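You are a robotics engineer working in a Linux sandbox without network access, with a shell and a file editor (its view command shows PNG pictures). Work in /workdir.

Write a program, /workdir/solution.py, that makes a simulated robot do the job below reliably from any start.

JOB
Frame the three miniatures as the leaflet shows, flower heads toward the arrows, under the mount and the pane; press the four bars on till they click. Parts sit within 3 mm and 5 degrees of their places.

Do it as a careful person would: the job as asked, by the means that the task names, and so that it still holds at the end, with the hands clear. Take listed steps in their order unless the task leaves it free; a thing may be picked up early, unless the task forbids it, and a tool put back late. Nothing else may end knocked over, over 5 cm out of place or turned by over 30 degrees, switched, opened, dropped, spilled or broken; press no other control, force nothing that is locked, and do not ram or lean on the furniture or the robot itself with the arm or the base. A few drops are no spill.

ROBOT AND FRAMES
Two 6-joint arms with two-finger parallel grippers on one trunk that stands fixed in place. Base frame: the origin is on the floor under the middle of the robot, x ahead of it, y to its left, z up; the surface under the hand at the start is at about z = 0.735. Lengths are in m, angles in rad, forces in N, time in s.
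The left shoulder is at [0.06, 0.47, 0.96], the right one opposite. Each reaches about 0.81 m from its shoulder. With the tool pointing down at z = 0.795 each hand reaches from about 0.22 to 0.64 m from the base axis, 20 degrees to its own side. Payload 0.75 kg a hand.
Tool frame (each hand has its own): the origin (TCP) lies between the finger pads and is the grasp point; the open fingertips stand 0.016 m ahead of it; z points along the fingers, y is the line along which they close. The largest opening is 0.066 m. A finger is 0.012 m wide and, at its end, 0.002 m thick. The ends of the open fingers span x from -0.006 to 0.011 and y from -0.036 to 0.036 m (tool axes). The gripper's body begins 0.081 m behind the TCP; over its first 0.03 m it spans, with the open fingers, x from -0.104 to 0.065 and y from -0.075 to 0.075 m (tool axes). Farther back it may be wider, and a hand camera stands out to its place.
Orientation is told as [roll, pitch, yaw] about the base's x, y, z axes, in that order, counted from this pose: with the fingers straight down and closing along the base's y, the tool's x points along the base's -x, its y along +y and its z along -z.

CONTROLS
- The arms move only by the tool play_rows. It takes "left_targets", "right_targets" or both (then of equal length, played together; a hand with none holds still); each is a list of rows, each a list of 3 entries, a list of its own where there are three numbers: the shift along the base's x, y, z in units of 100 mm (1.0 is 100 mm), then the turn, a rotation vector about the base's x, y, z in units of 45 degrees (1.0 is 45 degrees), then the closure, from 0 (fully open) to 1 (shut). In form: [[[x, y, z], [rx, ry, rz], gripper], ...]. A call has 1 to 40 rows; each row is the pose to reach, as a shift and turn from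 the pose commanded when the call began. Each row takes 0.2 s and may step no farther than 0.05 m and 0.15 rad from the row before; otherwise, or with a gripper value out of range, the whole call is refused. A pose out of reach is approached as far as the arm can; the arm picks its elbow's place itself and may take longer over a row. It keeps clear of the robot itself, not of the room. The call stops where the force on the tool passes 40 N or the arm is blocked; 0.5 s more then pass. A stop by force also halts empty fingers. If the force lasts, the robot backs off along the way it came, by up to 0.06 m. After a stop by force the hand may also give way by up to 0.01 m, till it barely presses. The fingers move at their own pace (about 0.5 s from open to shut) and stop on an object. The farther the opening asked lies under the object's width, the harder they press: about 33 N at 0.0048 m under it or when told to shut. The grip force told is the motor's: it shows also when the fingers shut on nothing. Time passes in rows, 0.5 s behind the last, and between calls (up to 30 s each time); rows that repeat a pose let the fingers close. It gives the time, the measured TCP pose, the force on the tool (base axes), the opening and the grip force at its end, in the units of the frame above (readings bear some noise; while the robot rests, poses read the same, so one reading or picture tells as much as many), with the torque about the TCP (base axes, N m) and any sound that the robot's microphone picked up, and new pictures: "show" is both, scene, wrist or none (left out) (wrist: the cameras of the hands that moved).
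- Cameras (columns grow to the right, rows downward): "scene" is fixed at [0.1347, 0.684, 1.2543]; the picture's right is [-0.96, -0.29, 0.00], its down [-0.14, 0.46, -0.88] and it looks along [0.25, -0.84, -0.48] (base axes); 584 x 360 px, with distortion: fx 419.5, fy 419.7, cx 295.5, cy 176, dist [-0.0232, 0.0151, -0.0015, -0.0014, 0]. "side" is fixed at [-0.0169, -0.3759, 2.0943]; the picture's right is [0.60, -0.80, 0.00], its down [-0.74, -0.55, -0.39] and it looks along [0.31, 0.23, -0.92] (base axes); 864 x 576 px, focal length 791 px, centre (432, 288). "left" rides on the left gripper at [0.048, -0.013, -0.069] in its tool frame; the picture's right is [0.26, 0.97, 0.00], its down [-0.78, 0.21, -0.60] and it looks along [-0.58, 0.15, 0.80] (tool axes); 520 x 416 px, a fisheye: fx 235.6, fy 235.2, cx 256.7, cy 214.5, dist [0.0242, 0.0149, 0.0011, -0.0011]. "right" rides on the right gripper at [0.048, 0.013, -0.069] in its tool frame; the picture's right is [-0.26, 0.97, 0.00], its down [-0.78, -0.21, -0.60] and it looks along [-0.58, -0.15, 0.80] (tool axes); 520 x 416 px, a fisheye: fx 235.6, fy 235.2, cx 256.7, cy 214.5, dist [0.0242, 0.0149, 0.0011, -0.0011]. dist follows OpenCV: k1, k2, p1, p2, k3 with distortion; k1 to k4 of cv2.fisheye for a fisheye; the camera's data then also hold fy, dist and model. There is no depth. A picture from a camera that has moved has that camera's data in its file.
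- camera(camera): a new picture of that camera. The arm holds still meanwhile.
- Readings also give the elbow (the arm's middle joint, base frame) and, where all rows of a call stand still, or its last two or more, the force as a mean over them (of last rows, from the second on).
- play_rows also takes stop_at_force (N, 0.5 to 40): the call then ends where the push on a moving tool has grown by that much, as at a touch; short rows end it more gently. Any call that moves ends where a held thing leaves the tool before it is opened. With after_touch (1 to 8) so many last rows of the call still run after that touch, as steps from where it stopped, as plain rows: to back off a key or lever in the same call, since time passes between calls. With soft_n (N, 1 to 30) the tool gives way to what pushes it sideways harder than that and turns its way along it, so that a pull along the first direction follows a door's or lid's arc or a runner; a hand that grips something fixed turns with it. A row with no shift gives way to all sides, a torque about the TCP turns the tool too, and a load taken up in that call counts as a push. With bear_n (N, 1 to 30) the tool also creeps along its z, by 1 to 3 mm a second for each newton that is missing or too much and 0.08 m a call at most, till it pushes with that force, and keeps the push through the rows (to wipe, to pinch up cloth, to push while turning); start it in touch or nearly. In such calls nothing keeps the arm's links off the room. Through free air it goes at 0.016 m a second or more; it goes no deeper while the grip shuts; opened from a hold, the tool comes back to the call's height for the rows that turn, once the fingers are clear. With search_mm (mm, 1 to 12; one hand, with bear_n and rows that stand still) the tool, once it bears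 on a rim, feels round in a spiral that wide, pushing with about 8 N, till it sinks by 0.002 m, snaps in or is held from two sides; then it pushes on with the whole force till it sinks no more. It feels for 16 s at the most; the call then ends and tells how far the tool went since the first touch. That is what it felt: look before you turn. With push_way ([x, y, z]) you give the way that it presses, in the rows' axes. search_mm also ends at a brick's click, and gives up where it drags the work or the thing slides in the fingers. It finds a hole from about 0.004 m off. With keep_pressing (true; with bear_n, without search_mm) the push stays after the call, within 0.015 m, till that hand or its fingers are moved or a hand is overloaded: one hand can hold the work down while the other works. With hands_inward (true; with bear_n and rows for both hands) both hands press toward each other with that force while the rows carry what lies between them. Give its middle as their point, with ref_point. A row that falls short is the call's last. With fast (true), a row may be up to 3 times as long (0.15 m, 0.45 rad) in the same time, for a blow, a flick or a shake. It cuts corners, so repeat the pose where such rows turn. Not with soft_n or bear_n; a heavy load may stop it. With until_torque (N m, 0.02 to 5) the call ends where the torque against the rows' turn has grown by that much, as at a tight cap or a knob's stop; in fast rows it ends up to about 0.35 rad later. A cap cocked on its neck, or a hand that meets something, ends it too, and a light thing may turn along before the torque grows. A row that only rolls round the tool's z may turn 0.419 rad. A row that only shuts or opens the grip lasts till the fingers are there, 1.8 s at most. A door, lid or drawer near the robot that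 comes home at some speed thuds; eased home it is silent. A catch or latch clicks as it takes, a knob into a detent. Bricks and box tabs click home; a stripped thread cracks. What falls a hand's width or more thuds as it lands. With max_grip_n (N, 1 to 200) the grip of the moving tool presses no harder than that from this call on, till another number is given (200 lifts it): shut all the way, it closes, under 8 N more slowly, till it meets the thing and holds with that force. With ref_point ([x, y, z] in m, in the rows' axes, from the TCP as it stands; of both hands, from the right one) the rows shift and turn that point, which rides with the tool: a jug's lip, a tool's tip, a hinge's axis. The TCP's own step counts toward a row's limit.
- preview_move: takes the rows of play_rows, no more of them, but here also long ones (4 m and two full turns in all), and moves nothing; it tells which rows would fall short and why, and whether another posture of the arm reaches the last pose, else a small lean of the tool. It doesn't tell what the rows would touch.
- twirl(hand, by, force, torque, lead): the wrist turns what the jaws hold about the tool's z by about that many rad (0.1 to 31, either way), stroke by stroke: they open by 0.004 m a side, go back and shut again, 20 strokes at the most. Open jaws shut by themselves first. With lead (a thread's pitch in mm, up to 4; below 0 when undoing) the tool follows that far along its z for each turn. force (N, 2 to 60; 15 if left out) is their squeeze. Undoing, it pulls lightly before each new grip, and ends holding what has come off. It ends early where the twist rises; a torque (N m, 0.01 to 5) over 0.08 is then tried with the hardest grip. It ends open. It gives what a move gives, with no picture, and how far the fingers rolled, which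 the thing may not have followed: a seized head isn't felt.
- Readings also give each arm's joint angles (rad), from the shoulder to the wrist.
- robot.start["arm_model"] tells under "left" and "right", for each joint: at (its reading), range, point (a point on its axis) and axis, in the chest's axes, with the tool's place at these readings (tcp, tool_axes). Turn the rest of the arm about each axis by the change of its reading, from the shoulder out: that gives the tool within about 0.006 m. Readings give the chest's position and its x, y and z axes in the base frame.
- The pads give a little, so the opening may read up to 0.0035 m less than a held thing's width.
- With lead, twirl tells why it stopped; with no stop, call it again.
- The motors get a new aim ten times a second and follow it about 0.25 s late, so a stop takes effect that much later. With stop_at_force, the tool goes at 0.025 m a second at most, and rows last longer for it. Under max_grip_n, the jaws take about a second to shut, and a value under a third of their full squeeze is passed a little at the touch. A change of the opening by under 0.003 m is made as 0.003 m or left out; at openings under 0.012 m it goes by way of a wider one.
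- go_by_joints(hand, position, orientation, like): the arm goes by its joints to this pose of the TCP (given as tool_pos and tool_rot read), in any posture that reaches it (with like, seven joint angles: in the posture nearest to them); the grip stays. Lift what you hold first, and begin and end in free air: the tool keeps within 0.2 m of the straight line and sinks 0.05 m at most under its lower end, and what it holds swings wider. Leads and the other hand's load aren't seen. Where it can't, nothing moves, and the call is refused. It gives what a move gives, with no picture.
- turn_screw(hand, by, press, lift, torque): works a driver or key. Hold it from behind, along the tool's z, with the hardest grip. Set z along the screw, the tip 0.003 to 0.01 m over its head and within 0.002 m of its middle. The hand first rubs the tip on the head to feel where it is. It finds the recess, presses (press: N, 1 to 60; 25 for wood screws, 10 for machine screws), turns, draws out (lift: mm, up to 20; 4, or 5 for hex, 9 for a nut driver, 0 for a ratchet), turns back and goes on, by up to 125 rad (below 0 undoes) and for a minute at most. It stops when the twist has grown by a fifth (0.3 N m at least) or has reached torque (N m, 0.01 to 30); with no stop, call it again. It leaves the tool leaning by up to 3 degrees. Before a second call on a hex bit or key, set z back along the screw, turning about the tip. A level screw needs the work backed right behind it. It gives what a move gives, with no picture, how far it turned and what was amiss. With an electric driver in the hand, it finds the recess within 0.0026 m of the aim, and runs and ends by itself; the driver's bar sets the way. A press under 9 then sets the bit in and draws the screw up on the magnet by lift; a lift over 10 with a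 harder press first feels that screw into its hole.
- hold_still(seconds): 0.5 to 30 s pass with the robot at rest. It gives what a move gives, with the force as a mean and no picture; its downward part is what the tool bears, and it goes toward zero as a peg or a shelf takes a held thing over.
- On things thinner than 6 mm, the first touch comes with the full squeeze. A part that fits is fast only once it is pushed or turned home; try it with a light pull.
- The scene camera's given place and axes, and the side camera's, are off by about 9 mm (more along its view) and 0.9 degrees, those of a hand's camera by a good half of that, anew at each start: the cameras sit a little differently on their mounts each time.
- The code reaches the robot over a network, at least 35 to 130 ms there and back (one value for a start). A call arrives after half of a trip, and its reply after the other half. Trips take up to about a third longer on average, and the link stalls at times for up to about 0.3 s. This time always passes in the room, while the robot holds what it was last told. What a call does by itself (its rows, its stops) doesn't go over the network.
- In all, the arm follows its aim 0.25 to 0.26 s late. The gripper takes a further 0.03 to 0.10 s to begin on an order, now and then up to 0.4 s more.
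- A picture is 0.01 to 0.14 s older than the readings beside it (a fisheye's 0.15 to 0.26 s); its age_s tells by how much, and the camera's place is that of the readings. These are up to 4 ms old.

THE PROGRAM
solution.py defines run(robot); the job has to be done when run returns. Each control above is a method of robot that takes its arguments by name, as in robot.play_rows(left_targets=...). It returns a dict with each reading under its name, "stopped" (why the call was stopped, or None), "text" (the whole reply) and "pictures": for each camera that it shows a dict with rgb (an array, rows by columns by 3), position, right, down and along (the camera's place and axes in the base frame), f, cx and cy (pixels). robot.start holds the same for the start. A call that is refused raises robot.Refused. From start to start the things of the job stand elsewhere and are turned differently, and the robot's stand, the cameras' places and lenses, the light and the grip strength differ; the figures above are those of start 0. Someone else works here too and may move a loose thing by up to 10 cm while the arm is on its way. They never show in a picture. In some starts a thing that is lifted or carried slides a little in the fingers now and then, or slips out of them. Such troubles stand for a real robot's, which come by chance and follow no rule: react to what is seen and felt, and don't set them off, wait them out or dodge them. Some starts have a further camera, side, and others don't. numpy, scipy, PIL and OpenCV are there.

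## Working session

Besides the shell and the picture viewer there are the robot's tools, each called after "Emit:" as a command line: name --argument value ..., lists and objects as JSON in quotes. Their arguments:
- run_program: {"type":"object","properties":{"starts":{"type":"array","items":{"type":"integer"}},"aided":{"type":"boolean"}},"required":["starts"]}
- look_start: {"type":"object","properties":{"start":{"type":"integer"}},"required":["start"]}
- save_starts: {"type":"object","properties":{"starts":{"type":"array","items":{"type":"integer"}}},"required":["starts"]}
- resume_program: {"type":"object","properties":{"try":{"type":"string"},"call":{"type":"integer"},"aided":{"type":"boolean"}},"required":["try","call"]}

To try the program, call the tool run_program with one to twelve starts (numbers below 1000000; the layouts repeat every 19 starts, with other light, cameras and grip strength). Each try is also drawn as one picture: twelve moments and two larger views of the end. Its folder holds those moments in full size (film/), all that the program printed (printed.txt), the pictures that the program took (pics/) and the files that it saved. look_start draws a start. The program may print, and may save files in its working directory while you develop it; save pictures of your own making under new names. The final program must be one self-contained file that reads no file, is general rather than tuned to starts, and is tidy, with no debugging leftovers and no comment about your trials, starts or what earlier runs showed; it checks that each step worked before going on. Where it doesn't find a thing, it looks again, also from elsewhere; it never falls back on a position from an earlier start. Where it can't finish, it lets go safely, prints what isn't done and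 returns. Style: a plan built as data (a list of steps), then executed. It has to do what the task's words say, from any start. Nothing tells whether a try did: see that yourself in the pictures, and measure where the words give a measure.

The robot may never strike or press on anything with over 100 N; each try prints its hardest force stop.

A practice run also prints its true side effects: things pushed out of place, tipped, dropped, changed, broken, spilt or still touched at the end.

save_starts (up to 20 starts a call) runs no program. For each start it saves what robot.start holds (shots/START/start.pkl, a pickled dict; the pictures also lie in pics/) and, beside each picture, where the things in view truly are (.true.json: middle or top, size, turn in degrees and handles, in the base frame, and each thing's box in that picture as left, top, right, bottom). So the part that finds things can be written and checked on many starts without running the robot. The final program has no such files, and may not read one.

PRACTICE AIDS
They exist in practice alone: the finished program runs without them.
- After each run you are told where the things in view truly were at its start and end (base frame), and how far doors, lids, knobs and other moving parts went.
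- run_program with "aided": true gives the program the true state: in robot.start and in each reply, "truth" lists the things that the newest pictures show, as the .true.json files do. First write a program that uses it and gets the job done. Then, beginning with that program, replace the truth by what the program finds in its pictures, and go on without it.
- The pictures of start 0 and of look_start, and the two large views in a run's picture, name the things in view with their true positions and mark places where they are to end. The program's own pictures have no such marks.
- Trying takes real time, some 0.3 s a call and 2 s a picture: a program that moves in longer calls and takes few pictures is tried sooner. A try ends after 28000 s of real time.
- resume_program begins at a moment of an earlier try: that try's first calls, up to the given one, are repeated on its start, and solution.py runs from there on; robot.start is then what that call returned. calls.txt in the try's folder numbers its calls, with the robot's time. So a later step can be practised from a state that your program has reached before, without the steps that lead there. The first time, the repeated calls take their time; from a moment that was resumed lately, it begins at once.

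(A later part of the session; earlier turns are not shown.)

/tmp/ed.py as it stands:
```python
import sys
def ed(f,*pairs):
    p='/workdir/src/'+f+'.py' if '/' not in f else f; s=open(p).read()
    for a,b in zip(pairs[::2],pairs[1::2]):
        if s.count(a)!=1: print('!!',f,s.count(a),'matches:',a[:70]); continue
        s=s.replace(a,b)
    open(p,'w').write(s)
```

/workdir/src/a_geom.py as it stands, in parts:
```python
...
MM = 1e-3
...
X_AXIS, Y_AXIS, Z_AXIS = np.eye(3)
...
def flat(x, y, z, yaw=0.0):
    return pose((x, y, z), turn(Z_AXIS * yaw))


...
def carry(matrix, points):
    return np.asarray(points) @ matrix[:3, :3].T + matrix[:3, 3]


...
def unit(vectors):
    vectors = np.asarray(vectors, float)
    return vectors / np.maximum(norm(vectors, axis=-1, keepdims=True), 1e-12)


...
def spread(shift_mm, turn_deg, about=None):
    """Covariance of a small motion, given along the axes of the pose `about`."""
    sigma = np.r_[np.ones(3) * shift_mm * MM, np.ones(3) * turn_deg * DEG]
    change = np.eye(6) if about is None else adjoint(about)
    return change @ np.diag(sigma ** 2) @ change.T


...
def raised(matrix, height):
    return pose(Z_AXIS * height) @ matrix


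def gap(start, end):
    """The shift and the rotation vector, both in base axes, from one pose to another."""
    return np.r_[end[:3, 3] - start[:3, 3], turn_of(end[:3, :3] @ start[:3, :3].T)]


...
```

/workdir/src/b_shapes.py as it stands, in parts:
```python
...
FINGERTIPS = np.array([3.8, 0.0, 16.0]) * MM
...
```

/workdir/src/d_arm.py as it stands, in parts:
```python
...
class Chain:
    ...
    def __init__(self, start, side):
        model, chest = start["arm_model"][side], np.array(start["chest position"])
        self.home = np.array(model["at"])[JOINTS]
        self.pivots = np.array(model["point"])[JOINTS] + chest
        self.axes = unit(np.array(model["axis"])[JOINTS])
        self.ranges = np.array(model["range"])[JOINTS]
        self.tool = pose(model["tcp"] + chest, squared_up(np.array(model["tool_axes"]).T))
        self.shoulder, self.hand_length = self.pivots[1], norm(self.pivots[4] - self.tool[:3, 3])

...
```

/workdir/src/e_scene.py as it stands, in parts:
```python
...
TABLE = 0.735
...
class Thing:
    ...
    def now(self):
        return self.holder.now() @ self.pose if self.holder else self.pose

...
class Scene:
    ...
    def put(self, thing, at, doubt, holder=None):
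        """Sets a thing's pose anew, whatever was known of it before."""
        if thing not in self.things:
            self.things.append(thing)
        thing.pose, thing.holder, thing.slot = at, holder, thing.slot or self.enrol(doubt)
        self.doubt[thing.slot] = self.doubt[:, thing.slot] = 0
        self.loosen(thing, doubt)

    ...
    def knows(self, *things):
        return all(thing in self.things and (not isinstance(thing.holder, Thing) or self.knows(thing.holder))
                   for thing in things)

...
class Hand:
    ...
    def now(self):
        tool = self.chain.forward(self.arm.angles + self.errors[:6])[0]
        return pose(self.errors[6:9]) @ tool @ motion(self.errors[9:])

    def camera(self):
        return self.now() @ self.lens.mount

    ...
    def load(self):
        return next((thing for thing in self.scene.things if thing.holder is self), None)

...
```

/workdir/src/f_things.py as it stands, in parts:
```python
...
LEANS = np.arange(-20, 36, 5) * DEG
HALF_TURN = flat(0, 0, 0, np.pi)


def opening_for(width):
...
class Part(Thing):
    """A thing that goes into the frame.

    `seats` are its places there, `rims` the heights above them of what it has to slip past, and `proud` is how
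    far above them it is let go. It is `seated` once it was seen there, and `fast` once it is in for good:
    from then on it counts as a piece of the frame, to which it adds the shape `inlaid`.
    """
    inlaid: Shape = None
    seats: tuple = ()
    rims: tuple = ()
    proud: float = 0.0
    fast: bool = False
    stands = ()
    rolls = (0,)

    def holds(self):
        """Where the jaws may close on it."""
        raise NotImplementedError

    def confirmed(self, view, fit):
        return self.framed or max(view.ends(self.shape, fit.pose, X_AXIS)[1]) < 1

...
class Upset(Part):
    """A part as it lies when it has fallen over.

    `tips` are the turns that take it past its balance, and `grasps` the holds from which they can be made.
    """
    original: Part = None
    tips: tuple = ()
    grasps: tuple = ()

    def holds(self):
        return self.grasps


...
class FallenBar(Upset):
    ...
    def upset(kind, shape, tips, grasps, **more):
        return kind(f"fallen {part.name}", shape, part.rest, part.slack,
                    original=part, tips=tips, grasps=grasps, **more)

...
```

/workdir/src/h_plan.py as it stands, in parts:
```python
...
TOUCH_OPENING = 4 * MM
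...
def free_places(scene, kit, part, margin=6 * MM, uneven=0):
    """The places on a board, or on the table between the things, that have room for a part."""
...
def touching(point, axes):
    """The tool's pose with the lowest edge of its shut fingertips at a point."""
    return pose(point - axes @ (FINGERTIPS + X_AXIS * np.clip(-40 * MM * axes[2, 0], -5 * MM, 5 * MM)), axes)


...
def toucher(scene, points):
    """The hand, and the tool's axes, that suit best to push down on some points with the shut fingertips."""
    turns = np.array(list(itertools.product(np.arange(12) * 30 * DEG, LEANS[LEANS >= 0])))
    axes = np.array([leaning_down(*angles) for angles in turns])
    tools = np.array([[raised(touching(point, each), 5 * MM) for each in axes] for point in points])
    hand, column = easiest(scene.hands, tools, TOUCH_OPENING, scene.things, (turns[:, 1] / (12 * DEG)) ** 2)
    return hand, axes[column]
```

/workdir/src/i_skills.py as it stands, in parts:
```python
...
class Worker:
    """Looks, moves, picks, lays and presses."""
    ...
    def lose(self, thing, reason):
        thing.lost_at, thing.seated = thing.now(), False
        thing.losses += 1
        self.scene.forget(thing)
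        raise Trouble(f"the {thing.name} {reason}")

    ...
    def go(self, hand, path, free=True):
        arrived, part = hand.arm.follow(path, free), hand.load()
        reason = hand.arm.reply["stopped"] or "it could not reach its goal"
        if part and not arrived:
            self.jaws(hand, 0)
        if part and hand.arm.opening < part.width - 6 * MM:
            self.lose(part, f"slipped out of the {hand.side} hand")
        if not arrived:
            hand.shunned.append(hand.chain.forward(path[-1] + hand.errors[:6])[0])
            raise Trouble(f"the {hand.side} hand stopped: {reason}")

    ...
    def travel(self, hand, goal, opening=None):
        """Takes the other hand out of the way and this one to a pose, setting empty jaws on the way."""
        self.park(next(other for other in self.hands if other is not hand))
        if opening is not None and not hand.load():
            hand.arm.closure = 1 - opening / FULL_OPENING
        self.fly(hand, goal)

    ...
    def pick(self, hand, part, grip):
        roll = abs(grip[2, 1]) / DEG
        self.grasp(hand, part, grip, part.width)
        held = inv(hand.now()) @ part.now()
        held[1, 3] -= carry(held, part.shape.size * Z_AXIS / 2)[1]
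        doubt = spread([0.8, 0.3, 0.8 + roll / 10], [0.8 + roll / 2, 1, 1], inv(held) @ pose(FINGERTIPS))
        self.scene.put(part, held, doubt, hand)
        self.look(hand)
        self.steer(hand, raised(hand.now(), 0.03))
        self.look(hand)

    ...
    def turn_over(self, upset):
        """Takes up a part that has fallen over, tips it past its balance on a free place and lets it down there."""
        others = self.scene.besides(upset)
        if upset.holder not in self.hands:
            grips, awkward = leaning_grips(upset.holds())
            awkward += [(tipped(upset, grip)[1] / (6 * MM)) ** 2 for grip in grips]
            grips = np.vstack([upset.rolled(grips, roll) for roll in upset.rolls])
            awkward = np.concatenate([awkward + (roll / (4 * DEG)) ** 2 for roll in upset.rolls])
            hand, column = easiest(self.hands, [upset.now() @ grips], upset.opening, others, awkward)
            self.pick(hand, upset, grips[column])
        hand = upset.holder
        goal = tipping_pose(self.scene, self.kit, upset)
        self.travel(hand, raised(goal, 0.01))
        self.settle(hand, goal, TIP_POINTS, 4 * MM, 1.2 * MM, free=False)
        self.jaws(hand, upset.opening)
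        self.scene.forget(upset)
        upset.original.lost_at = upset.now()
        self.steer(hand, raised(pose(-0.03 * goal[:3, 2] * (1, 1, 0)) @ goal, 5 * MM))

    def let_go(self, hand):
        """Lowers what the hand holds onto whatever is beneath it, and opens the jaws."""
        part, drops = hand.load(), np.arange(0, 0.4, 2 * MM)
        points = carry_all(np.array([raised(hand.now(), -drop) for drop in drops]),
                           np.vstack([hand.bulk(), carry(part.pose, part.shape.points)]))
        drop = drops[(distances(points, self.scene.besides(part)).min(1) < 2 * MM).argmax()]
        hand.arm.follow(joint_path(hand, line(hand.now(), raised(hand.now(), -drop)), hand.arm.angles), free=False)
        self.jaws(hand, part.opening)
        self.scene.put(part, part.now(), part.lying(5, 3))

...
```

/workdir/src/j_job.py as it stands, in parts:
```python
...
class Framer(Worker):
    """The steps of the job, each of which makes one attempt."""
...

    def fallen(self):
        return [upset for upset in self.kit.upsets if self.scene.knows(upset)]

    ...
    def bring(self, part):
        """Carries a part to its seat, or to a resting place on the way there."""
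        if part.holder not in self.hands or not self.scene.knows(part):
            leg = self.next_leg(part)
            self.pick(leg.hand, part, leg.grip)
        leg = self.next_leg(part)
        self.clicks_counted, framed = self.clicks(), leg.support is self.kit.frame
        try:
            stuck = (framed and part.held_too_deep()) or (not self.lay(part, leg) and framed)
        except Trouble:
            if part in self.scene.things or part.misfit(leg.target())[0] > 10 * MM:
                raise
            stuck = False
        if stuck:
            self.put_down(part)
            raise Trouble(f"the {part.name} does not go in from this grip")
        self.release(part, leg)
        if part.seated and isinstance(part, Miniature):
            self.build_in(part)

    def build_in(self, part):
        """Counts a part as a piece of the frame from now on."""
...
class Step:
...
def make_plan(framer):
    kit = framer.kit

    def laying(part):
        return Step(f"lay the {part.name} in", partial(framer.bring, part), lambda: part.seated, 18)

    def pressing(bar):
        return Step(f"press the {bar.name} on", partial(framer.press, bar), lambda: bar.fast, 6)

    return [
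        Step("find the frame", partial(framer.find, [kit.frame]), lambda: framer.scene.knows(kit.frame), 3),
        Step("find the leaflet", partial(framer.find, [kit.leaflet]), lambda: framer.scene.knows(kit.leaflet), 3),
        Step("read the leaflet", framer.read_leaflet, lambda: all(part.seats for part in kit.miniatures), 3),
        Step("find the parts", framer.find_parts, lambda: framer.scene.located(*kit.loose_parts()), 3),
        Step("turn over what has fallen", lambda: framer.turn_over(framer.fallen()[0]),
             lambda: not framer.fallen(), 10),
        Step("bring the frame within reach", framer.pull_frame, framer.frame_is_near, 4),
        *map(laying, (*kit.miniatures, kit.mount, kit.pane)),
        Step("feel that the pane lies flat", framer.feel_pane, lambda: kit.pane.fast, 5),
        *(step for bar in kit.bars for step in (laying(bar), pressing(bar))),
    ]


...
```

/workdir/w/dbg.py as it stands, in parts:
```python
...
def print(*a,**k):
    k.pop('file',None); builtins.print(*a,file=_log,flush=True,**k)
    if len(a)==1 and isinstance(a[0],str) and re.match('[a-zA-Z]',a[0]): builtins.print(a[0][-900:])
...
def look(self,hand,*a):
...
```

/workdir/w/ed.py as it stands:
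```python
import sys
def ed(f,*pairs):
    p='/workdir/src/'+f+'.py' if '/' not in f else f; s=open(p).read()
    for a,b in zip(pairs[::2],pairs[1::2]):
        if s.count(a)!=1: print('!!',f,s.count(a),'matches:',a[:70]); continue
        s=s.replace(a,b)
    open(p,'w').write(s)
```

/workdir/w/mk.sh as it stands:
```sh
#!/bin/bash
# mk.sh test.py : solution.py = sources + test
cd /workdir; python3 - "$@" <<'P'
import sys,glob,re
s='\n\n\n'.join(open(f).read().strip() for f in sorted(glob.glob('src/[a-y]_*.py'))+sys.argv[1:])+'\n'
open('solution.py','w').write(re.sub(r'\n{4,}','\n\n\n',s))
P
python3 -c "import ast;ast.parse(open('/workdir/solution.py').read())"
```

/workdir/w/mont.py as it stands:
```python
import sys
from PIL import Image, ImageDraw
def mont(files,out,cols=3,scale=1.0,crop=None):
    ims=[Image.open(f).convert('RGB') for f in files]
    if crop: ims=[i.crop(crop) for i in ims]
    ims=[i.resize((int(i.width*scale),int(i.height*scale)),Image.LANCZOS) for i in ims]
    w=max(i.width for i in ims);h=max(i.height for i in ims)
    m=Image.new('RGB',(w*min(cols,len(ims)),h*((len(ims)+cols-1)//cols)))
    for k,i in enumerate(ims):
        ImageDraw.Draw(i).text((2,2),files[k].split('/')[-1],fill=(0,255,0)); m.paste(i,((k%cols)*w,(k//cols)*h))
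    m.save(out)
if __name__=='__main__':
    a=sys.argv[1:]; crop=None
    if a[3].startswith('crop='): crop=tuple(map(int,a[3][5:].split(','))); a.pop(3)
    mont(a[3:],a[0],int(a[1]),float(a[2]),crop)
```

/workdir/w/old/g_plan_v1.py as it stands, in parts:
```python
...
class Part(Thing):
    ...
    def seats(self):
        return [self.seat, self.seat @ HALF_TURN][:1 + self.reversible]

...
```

View /workdir/runs/027_start124/film.png

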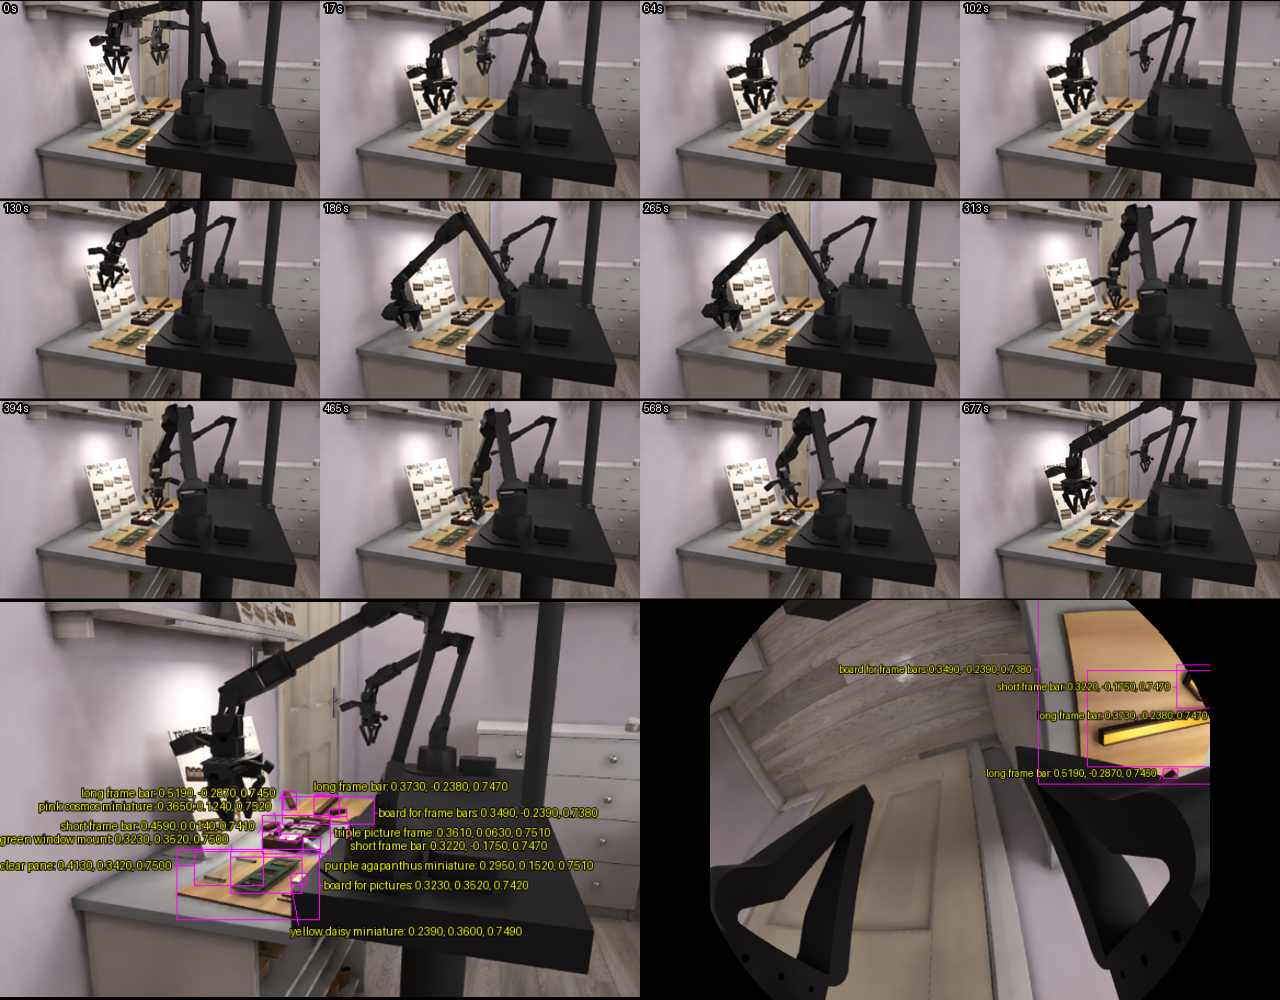

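```bash
cd /workdir/runs; ls 027_start124/pics/*left.png | tail -42 | tr '\n' ' '; python3 ../w/mont.py /tmp/m.png 3 1 $(ls 027_start124/pics/*left.png | tail -30 | sed -n '1~3p' | head -9); python3 ../w/mont.py /tmp/e.png 4 0.9 $(for s in 122 200 201 202 203 204 205 206 207 208 209; do ls 027_start$s/pics/*.png | grep "left\|right" | sort -t/ -k3 -n | tail -1; done); for s in 122 200 201 202 203 204 205 206 207 208 209; do ls 027_start$s/pics/*.png | grep "left\|right" | sort -t/ -k3 -n | tail -1; done; cat 027_start200/printed.txt
```

```text
027_start124/pics/231_left.png 027_start124/pics/233_left.png 027_start124/pics/235_left.png 027_start124/pics/237_left.png 027_start124/pics/239_left.png 027_start124/pics/241_left.png 027_start124/pics/244_left.png 027_start124/pics/246_left.png 027_start124/pics/248_left.png 027_start124/pics/250_left.png 027_start124/pics/256_left.png 027_start124/pics/258_left.png 027_start124/pics/262_left.png 027_start124/pics/264_left.png 027_start124/pics/266_left.png 027_start124/pics/268_left.png 027_start124/pics/270_left.png 027_start124/pics/272_left.png 027_start124/pics/274_left.png 027_start124/pics/276_left.png 027_start124/pics/279_left.png 027_start124/pics/281_left.png 027_start124/pics/283_left.png 027_start124/pics/285_left.png 027_start124/pics/287_left.png 027_start124/pics/289_left.png 027_start124/pics/291_left.png 027_start124/pics/294_left.png 027_start124/pics/297_left.png 027_start124/pics/299_left.png 027_start124/pics/301_left.png 027_start124/pics/303_left.png 027_start124/pics/305_left.png 027_start124/pics/307_left.png 027_start124/pics/309_left.png 027_start124/pics/312_left.png 027_start124/pics/316_left.png 027_start124/pics/318_left.png 027_start124/pics/320_left.png 027_start124/pics/322_left.png 027_start124/pics/324_left.png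 027_start124/pics/326_left.png 027_start122/pics/854_left.png
027_start200/pics/737_left.png
027_start201/pics/961_right.png
027_start202/pics/790_right.png
027_start203/pics/757_left.png
027_start204/pics/606_right.png
027_start205/pics/667_right.png
027_start206/pics/784_left.png
027_start207/pics/578_right.png
027_start208/pics/799_right.png
027_start209/pics/650_right.png
Done.
```

View /tmp/m.png

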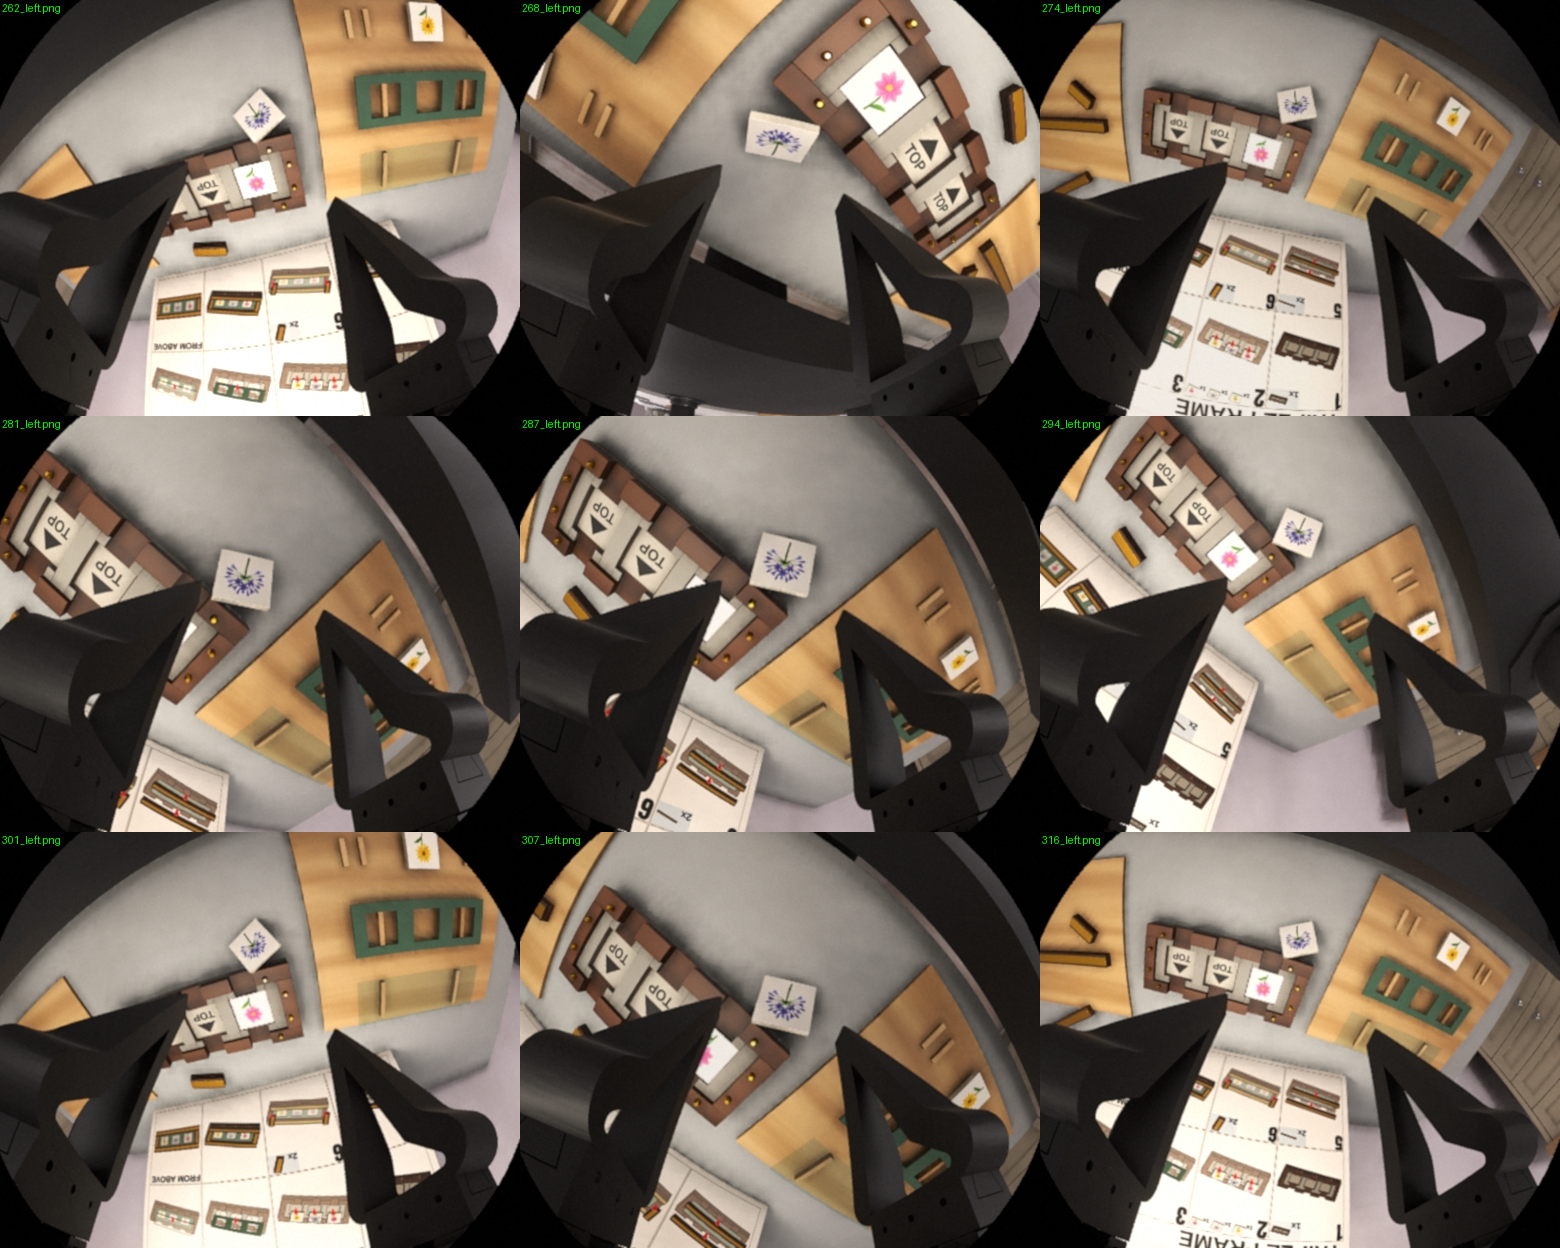

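View /tmp/e.png

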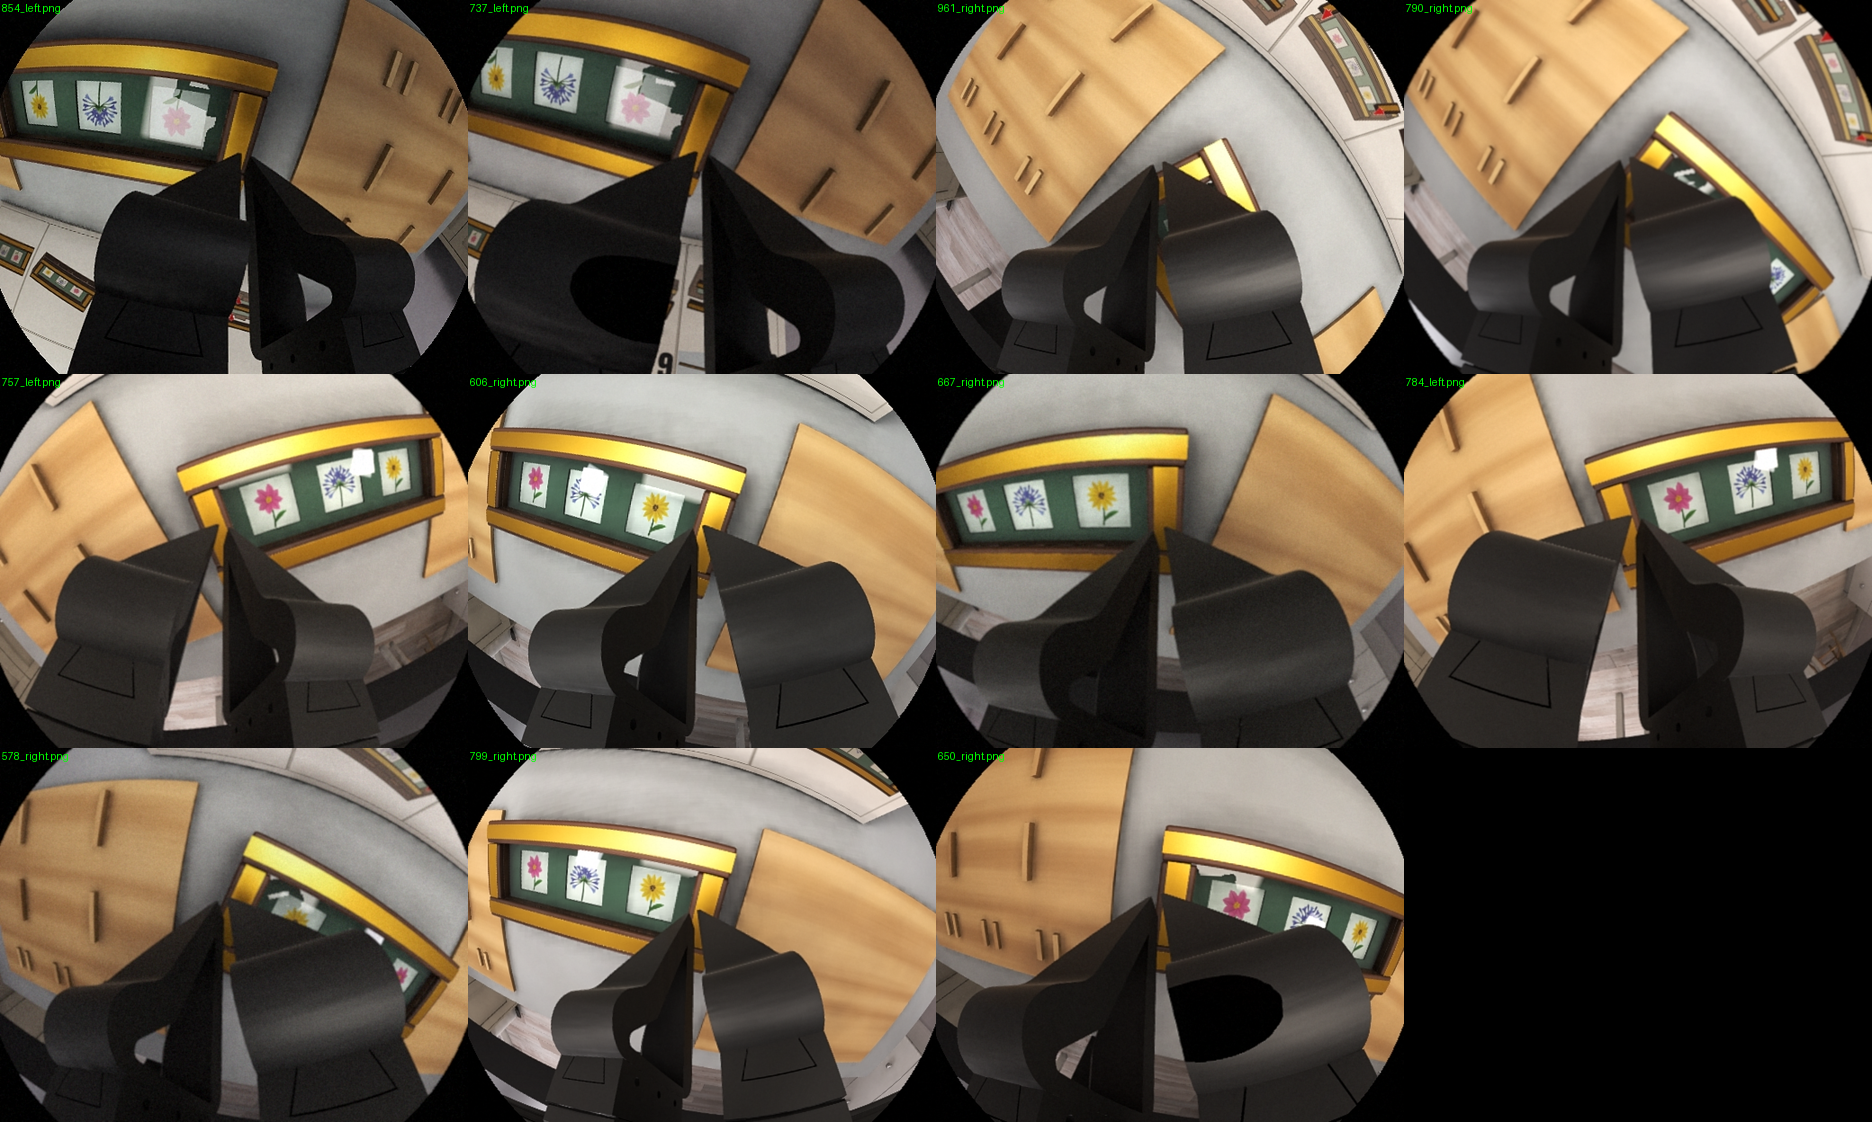

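```bash
cd /workdir; cat w/drop.py | head -50; sed -n 95,150p runs/027_start124/calls.txt | tr '\n' ';'; ls shots | grep 124
```

```text
DROP=dict(arm=False,rng=np.random.default_rng(5),want=lambda part:False,n=0)
_fly=Worker.fly
def fly(self,hand,goal):
    part=hand.load(); DROP['arm']=bool(part and DROP['want'](part)); DROP['w']=part and part.width
    try: _fly(self,hand,goal)
    finally: DROP['arm']=False
Worker.fly=fly
_get=Spy.__getattr__
def getattr_(s,n):
    f=_get(s,n)
    if n!='play_rows': return f
    def g(**k):
        (key,rows),=k.items()
        if not DROP['arm'] or len(rows)<6: return f(**k)
        DROP['arm']=False; DROP['n']+=1; at=min(int(DROP['rng'].choice([3,4,5,6,8,12])),len(rows)-3)
        rows=[[r[0],r[1],r[2] if i<at else 1-(DROP['w']+.004)/FULL_OPENING] for i,r in enumerate(rows[:at+3])]
        rep=f(**{key:rows}); rep['stopped']='the held thing left the tool'; print('   DROP row %d'%at); return rep
    return g
Spy.__getattr__=getattr_
95 234.0 s play_rows;96 234.2 s camera;97 234.4 s camera;98 236.1 s play_rows;99 236.2 s camera;100 237.6 s play_rows;101 237.7 s camera;102 264.6 s play_rows;103 264.7 s camera;104 265.8 s hold_still;105 265.9 s camera;106 267.4 s play_rows;107 267.4 s camera;108 268.6 s play_rows;109 268.7 s camera;110 269.9 s play_rows;111 270.0 s camera;112 271.4 s play_rows;113 272.6 s play_rows;114 272.7 s camera;115 273.8 s hold_still;116 273.8 s camera;117 278.3 s play_rows;118 278.4 s camera;119 279.5 s hold_still;120 279.6 s camera;121 281.2 s play_rows;122 281.3 s camera;123 282.8 s play_rows;124 283.8 s play_rows;125 283.9 s camera;126 284.9 s play_rows;127 285.0 s camera;128 285.3 s camera;129 286.9 s play_rows;130 287.0 s camera;131 288.4 s play_rows;132 288.5 s camera;133 294.6 s play_rows;134 295.4 s play_rows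;135 298.5 s play_rows;136 298.5 s camera;137 313.2 s play_rows;138 313.3 s camera;139 314.4 s hold_still;140 314.5 s camera;141 316.1 s play_rows;142 316.2 s camera;143 317.3 s hold_still;144 317.4 s camera;145 319.1 s play_rows;146 320.1 s play_rows;147 320.2 s camera;148 321.6 s play_rows;149 323.6 s play_rows;150 323.7 s camera;
```

Emit:
save_starts --starts '[124]'

```text
shots/124: start.pkl, pics/000_scene.true.json, pics/000_right.true.json, pics/000_left.true.json, pics/000_side.true.json
```

```bash
cd /workdir; rm -rf w/old8; cp -r src w/old8; cd w; python3 - <<'E'
from ed import ed
ed('f_things',
'''HALF_TURN = flat(0, 0, 0, np.pi)
''','''HALF_TURN = flat(0, 0, 0, np.pi)
PATIENCE, PATIENCE_AFTER_FALL = 8, 3
''',
'''    from then on it counts as a piece of the frame, to which it adds the shape `inlaid`.
''','''    from then on it counts as a piece of the frame, to which it adds the shape `inlaid`. `patience` counts down
    the attempts to take it up where it lies.
''',
'''    fast: bool = False
''','''    fast: bool = False
    patience: int = PATIENCE
''',
'''    original: Part = None
''','''    patience: int = PATIENCE_AFTER_FALL
    original: Part = None
''')
ed('i_skills',
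'''            self.lose(part, f"slipped out of the {hand.side} hand")
''','''            part.patience = PATIENCE_AFTER_FALL
            self.lose(part, f"slipped out of the {hand.side} hand")
''',
'''        self.scene.put(part, held, doubt, hand)
        self.look(hand)
''','''        self.scene.put(part, held, doubt, hand)
        part.patience = type(part).patience
        self.look(hand)
''',
'''        if upset.holder not in self.hands:
''','''        if upset.holder not in self.hands:
            upset.patience -= 1
''',
'''    def let_go(self, hand):
''','''    def rake(self, part):
        """Sets the shut fingertips on a part and draws it toward a free place, off what it leans on or lies against."""
        part.patience, top = PATIENCE_AFTER_FALL, carry(part.now(), part.shape.size * Z_AXIS)
        ways = [(support.now() @ place)[:3, 3] - top for support, place in free_places(self.scene, self.kit, part, 0.015)]
        way = unit(min(ways, key=norm, default=-X_AXIS) * (1, 1, 0))
        hand, axes = toucher(self.scene, [top, top + 0.04 * way])
        self.travel(hand, raised(touching(top, axes), 0.03), TOUCH_OPENING)
        self.look(hand)
        for shift in np.arange(-55, 41, 5).clip(0) * MM:
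            lowest = touching((*(top + shift * way)[:2], TABLE), axes)
            self.steer(hand, raised(lowest, max(gap(lowest, hand.now())[2] - 4 * MM, 0)), free=False)
        self.steer(hand, raised(hand.now(), 0.04))
        self.lose(part, "was drawn aside")

    def let_go(self, hand):
''')
ed('j_job',
'''    def fallen(self):
''','''    def stuck(self):
        return [part for part in self.kit.parts + self.kit.upsets if part.patience <= 0
                and self.scene.knows(part) and not part.framed and part.holder not in self.hands]

    def fallen(self):
''',
'''        if part.holder not in self.hands or not self.scene.knows(part):
''','''        if part.holder not in self.hands or not self.scene.knows(part):
            part.patience -= 1
''',
'''            stuck = (framed and''','''            hopeless = (framed and''',
'''            stuck = False
        if stuck:''','''            hopeless = False
        if hopeless:''',
'''        Step("turn over what has fallen",''','''        Step("free what cannot be taken up", lambda: framer.rake(framer.stuck()[0]), lambda: not framer.stuck(), 5),
        Step("turn over what has fallen",''')
import pickle,numpy as np
st=pickle.load(open('/workdir/shots/124/start.pkl','rb'))
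def lit(o): return {k:lit(v) for k,v in o.items()} if isinstance(o,dict) else np.asarray(o).tolist()
open('res124.py','w').write('MODEL=%r\nCHEST=%r\n'%(lit(st['arm_model']),lit(st['chest position']))+'''
_run2=run
class Shim:
    def __init__(s,r):
        s.r=r; s.Refused=r.Refused
        z=[[[0,0,0],[0,0,0],0]]*4; r.play_rows(left_targets=z,right_targets=z)
        s.start=dict(r.hold_still(seconds=1)); s.start['arm_model']=MODEL; s.start['chest position']=CHEST
        s.start['pictures']={h:r.camera(camera=h)['pictures'][h] for h in('left','right')}
    def __getattr__(s,n): return getattr(s.r,n)
_fp=Framer.find_parts
def find_parts(self):
    k=self.kit; p,q=k.miniatures[:2]
    if not p.fast:
        self.scene.put(p,p.seats[0],spread(1,1),k.frame); self.build_in(p); q.lost_at=flat(.3,.15,.8); q.losses=1; q.patience=3
    _fp(self)
Framer.find_parts=find_parts
_mp=make_plan
def make_plan(f):
    plan=_mp(f); return plan[:[s.name for s in plan].index('lay the yellow miniature in')]
def run(robot): _run2(Shim(robot))
''')
E
cat >> dbg.py <<'E'
_rake=Worker.rake
def rake(self,part):
    print('== rake',part.name,part.now()[:3,3]*1e3); _st=Worker.steer
    def steer(s,hand,goal,free=True):
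        _st(s,hand,goal,free); print('  ',carry(hand.now(),FINGERTIPS)*1e3,np.array(hand.arm.reply[hand.side+'_contact_force']))
    Worker.steer=steer
    try: _rake(self,part)
    finally: Worker.steer=_st
Worker.rake=rake
E
cd ..; w/mk.sh w/dbg.py w/res124.py; awk 'length>120{print FILENAME": "FNR": "length}' src/*.py
```

```text
src/i_skills.py: 235: 122
```

Emit:
resume_program --try "027_start124" --call 135 --aided true

```text
start 124: the program ran to its end; ended at 624 s after 182 calls; force stops 0; side effects: none; picture: runs/029_start124/film.png
truly, at the start (base frame, m): triple picture frame middle [0.361, 0.064, 0.751], turned -94.0 degrees; pink cosmos miniature middle [0.23, 0.281, 0.749], turned -96.0 degrees; purple agapanthus miniature middle [0.247, 0.44, 0.749], turned -96.0 degrees; yellow daisy miniature middle [0.239, 0.36, 0.749], turned -96.0 degrees; green window mount middle [0.323, 0.352, 0.75], turned -96.0 degrees; clear pane middle [0.413, 0.342, 0.75], turned -96.0 degrees; long frame bar middle [0.519, -0.287, 0.745], turned -63.0 degrees; long frame bar middle [0.373, -0.238, 0.747], turned -88.0 degrees; short frame bar middle [0.459, 0.014, 0.741], turned -16.0 degrees; short frame bar middle [0.322, -0.175, 0.747], turned -33.0 degrees; board for pictures middle [0.323, 0.352, 0.742], turned -96.0 degrees; leaflet middle [0.559, 0.083, 0.882], turned -90.0 degrees; board for frame bars middle [0.349, -0.239, 0.738], turned -88.0 degrees; leaflet middle [0.574, -0.165, 1.417], turned -90.0 degrees
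truly, at the end (base frame, m): triple picture frame middle [0.361, 0.063, 0.751], turned -94.0 degrees; pink cosmos miniature middle [0.365, 0.124, 0.752], turned -94.0 degrees; purple agapanthus miniature middle [0.361, 0.064, 0.752], turned -94.0 degrees; yellow daisy miniature middle [0.239, 0.36, 0.749], turned -96.0 degrees; green window mount middle [0.323, 0.352, 0.75], turned -96.0 degrees; clear pane middle [0.413, 0.342, 0.75], turned -96.0 degrees; long frame bar middle [0.519, -0.287, 0.745], turned -63.0 degrees; long frame bar middle [0.373, -0.238, 0.747], turned -88.0 degrees; short frame bar middle [0.459, 0.014, 0.741], turned -16.0 degrees; short frame bar middle [0.322, -0.175, 0.747], turned -33.0 degrees; board for pictures middle [0.323, 0.352, 0.742], turned -96.0 degrees; board for frame bars middle [0.349, -0.239, 0.738], turned -88.0 degrees
lay the purple miniature in: the purple miniature slid in the jaws
lay the purple miniature in: the left hand stopped: it could not reach its goal
Done.
robot time 624 real 412 cpu 137 looks 50
```

```bash
cd /workdir; ls -d runs/02[89]* runs/03* 2>/dev/null; sed -n 1,75p runs/029_start124/log.txt | cut -c1-170
```

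```text
runs/029_start124
 L1 t=312 c3 n0 
   found frame [347.6  73.7 735. ] -89 tilt 0
 L2 t=316 c5 n0 frame:237/0.84
   found leaflet [484.9 103.3 736.6] -86 tilt 76
 L3 t=320 c9 n0 frame:71/1.00(14.8mm,2.9d)
   hues [[10.0, -0.0, 4.0], [1.0, 3.0, -3.0], [2.0, -15.0, 16.0]]
 L4 t=332 c14 n0 frame:235/0.97(21.3mm,3.4d)
   found purple miniature [290.1 153.4 751.9] -63 tilt 17
   found yellow miniature [234.7 363.2 743.3] -96 tilt 0
 L5 t=348 c18 n0 frame:320/0.98(1.3mm,0.3d)
   found first short bar [453.   18.2 737.6] -105 tilt 1
   found pane [409.  347.4 745.3] -96 tilt 1
 L6 t=362 c22 n0 frame:179/0.89 pane:49/0.64(2.9mm,0.4d)
 L7 t=381 c27 n0 frame:216/0.94
   found one board [ 346.4 -236.4  734.9] -88 tilt 0
   found first long bar [ 370.7 -235.9  739. ] -88 tilt 2
   found second short bar [ 319.2 -172.6  739.7] -122 tilt 2
   TRUTH leaflet [ 574. -165. 1417.] -90.0 0
 L8 t=393 c29 n0 frame:13/1.00 flong:175/1.00(2.0mm,0.4d)
   found second long bar [ 515.6 -283.4  741.1] -63 tilt 5
 L9 t=401 c31 n0 
 L10 t=410 c37 n0 
 L11 t=415 c39 n0 
 L12 t=422 c41 n0 frame:192/0.96
 L13 t=436 c46 n0 frame:242/0.98(1.5mm,0.2d)
   found other board [315.8 354.3 734.9] -95 tilt 0
 L14 t=442 c50 n0 frame:78/0.97(1.4mm,0.1d)
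 L15 t=448 c54 n0 frame:21/0.97(1.5mm,0.2d)
 L16 t=453 c58 n0 frame:193/0.97(1.2mm,0.1d)
   found mount [317.1 354.6 751.1] -96 tilt 0
== pick purple miniature left grip [ 0.   3.8 17.2] lean 0 roll 0 on table from [288.7 153.8 753. ] to [288.7 153.8 753. ]
 L17 t=469 c62 n0 frame:353/0.99(1.2mm,0.3d) purplW:38/0.80x0.65(5.6mm,1.9d)
     tool [ 0.7 -3.  85.5] [ 1.6 -1.4  0.6] w 54.0
 L18 t=472 c66 n0 frame:246/0.99 purplW:52/0.75x0.58(2.6mm,2.7d)
     tool [ 0.8 -0.4 25.9] [2.2 1.4 0.6] w 54.0
 L19 t=478 c72 n4 frame:202/0.99 purpl:51/0.65
     tool [-0.  -0.6  9.8] [-0.   0.   0.1] w 54.0
 L20 t=482 c77 n4 frame:174/0.97 purpl:54/0.64
     tool [ 0.6 -0.6  0.3] [0.3 0.1 0.2] w 54.0
 L21 t=482 c78 n0 frame:175/0.98 purpl:57/0.68
     tool [ 0.6 -0.7  0.2] [0.6 0.2 0.2] w 54.0
 L22 t=484 c80 n0 purpl=:49/0.79x0.58 frame:174/0.98
     held [-0.  -0.1 -0.1] [-0.6  0.1 -0.3] w 40.8
 L23 t=485 c82 n0 purpl=:53/0.79x0.55 frame:284/0.99
     held [-0.  -0.1 -0.1] [-0.6  0.1 -0.3] w 40.8
== lay purple miniature left grip [ 0.1  3.8 17.3] lean 0 roll 1 on table from [292.4 152.7 780.9] to [500. 400. 735.]
 L24 t=510 c86 n0 purpl:57/0.85x0.71
     held [-0.5 -0.2 -0.2] [-0.   0.1 -0.7]  part [-2.7 -1.9 38.8] [ 0.9  0.4 -0.8] F [-8.5  0.9  3.8] w 40.8
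 L25 t=513 c90 n0 purpl=:55/0.81x0.54
     held [-0.5 -0.2 -0.2] [-0.   0.1 -0.7]  part [-0.1 -1.7 18.7] [ 0.4  0.  -0.1] F [-2.6 -0.3 10.3] w 40.8
 L26 t=522 c101 n8 purplW:70/1.00(2.1mm,21.4d)
     held [-5.8 -0.   4.5] [-0.2 21.5 -1.1]  part [3.  3.6 8.4] [21.4 -0.8 -0.3] F [-6.1  7.3 12.9] w 40.9
lay the purple miniature in: the purple miniature slid in the jaws
== lay purple miniature left grip [ 0.1  9.6 12.8] lean 22 roll 1 on other board from [503.  403.6 743.4] to [225.8 283.1 745.7]
 L27 t=549 c105 n0 purpl=:68/0.97 frame:80/0.95 oboard:129/1.00
     held [ 0. -0.  0.] [-0. -0.  0.]  part [ 0.1 -0.1 40.4] [-0.7 -0.3  0.4] F [ 0.9 -1.1  3.7] w 40.9
 L28 t=551 c107 n0 purpl=:67/0.95 frame:41/0.98 oboard:113/1.00
     held [ 0. -0.  0.] [-0. -0.  0.]  part [ 0.5  1.1 14.5] [-0.3 -0.1 -0.2] F [ 2.1 -2.8  4.7] w 40.9
 L29 t=552 c109 n1 purpl=:70/1.00 frame:17/1.00
     held [ 0. -0.  0.] [-0. -0.  0.]  part [ 1.1 -1.3  1.9] [-0.9 -0.3 -0. ] F [-1.3  2.2  4.5] w 40.9
 L30 t=553 c111 n1 purpl=:70/1.00 frame:15/1.00 oboard:80/0.99
     held [ 0. -0.  0.] [-0. -0.  0.]  part [ 1.1 -1.3  1.3] [-1.  -0.3  0.1] F [-3.6  3.8  8.4] w 40.9
   ->lower True
   TRUTH purple agapanthus miniature [229. 281. 749.] -141.0 0
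 L31 t=556 c114 n0 frame:82/0.99 purpl:73/1.00  part [ 1.1 -1.2 -0.3] [0.1 0.1 0.2] F [-3.3  2.  -7.1] w 49.9
== pick purple miniature left grip [ 1.   0.  18.5] lean -10 roll 0 on table from [224.3 283.2 745.5] to [224.3 283.2 745.5]
 L32 t=562 c118 n0 frame:206/0.94(1.6mm,0.3d) purpl:58/1.00
     tool [ 1.3 -1.6 77.7] [-0.1  0.   0. ] w 53.9
 L33 t=564 c120 n0 frame:116/0.94 purpl:76/1.00
     tool [-0.6  0.2 25.5] [ 0.1  0.4 -0.2] w 53.9
   >> c121 left hand out of reach, approached as far as the arm can: row 2 (row 2: the arm would meet the robot's body; short by 0.009 m and 0.0 rad)
lay the purple miniature in: the left hand stopped: it could not reach its goal
== pick purple miniature left grip [-4.8  0.  17. ] lean 15 roll 0 on table from [224.2 283.4 745.6] to [224.2 283.4 745.6]
 L34 t=574 c125 n0 frame:80/0.98 purpl:56/1.00
     tool [-1.4 -1.5 75.4] [ 0.1  0.6 -0.1] w 53.9
```

```bash
cd /workdir/w; python3 - <<'E'
from ed import ed
ed('i_skills','''        ways = [(support.now() @ place)[:3, 3] - top for support, place in free_places(self.scene, self.kit, part, 0.015)]
''','''        places = free_places(self.scene, self.kit, part, 15 * MM)
        ways = [(support.now() @ place)[:3, 3] - top for support, place in places]
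''')
ed('/workdir/w/res124.py','q.patience=3','q.patience=0; k.short_bars[0].patience=k.long_bars[1].patience=0')
E
cd ..; w/mk.sh w/dbg.py w/res124.py
```

```text
(no output)
```

Emit:
resume_program --try "027_start124" --call 135 --aided true

```text
start 124: the program ran to its end; ended at 679 s after 218 calls; force stops 0; side effects: none; picture: runs/030_start124/film.png
truly, at the start (base frame, m): triple picture frame middle [0.361, 0.064, 0.751], turned -94.0 degrees; pink cosmos miniature middle [0.23, 0.281, 0.749], turned -96.0 degrees; purple agapanthus miniature middle [0.247, 0.44, 0.749], turned -96.0 degrees; yellow daisy miniature middle [0.239, 0.36, 0.749], turned -96.0 degrees; green window mount middle [0.323, 0.352, 0.75], turned -96.0 degrees; clear pane middle [0.413, 0.342, 0.75], turned -96.0 degrees; long frame bar middle [0.519, -0.287, 0.745], turned -63.0 degrees; long frame bar middle [0.373, -0.238, 0.747], turned -88.0 degrees; short frame bar middle [0.459, 0.014, 0.741], turned -16.0 degrees; short frame bar middle [0.322, -0.175, 0.747], turned -33.0 degrees; board for pictures middle [0.323, 0.352, 0.742], turned -96.0 degrees; leaflet middle [0.559, 0.083, 0.882], turned -90.0 degrees; board for frame bars middle [0.349, -0.239, 0.738], turned -88.0 degrees; leaflet middle [0.574, -0.165, 1.417], turned -90.0 degrees
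truly, at the end (base frame, m): triple picture frame middle [0.361, 0.064, 0.751], turned -95.0 degrees; pink cosmos miniature middle [0.365, 0.124, 0.752], turned -94.0 degrees; purple agapanthus miniature middle [0.36, 0.064, 0.752], turned -95.0 degrees; yellow daisy miniature middle [0.239, 0.36, 0.749], turned -96.0 degrees; green window mount middle [0.323, 0.352, 0.75], turned -96.0 degrees; clear pane middle [0.413, 0.342, 0.75], turned -96.0 degrees; long frame bar middle [0.5, -0.27, 0.746], turned -62.0 degrees; long frame bar middle [0.373, -0.238, 0.747], turned -88.0 degrees; short frame bar middle [0.441, -0.035, 0.741], turned -18.0 degrees; short frame bar middle [0.322, -0.175, 0.747], turned -33.0 degrees; board for pictures middle [0.323, 0.352, 0.742], turned -96.0 degrees; board for frame bars middle [0.349, -0.239, 0.738], turned -88.0 degrees
free what cannot be taken up: the second long bar was drawn aside
free what cannot be taken up: the first short bar was drawn aside
lay the purple miniature in: the purple miniature slid in the jaws
Done.
robot time 678 real 452 cpu 131 looks 53
```

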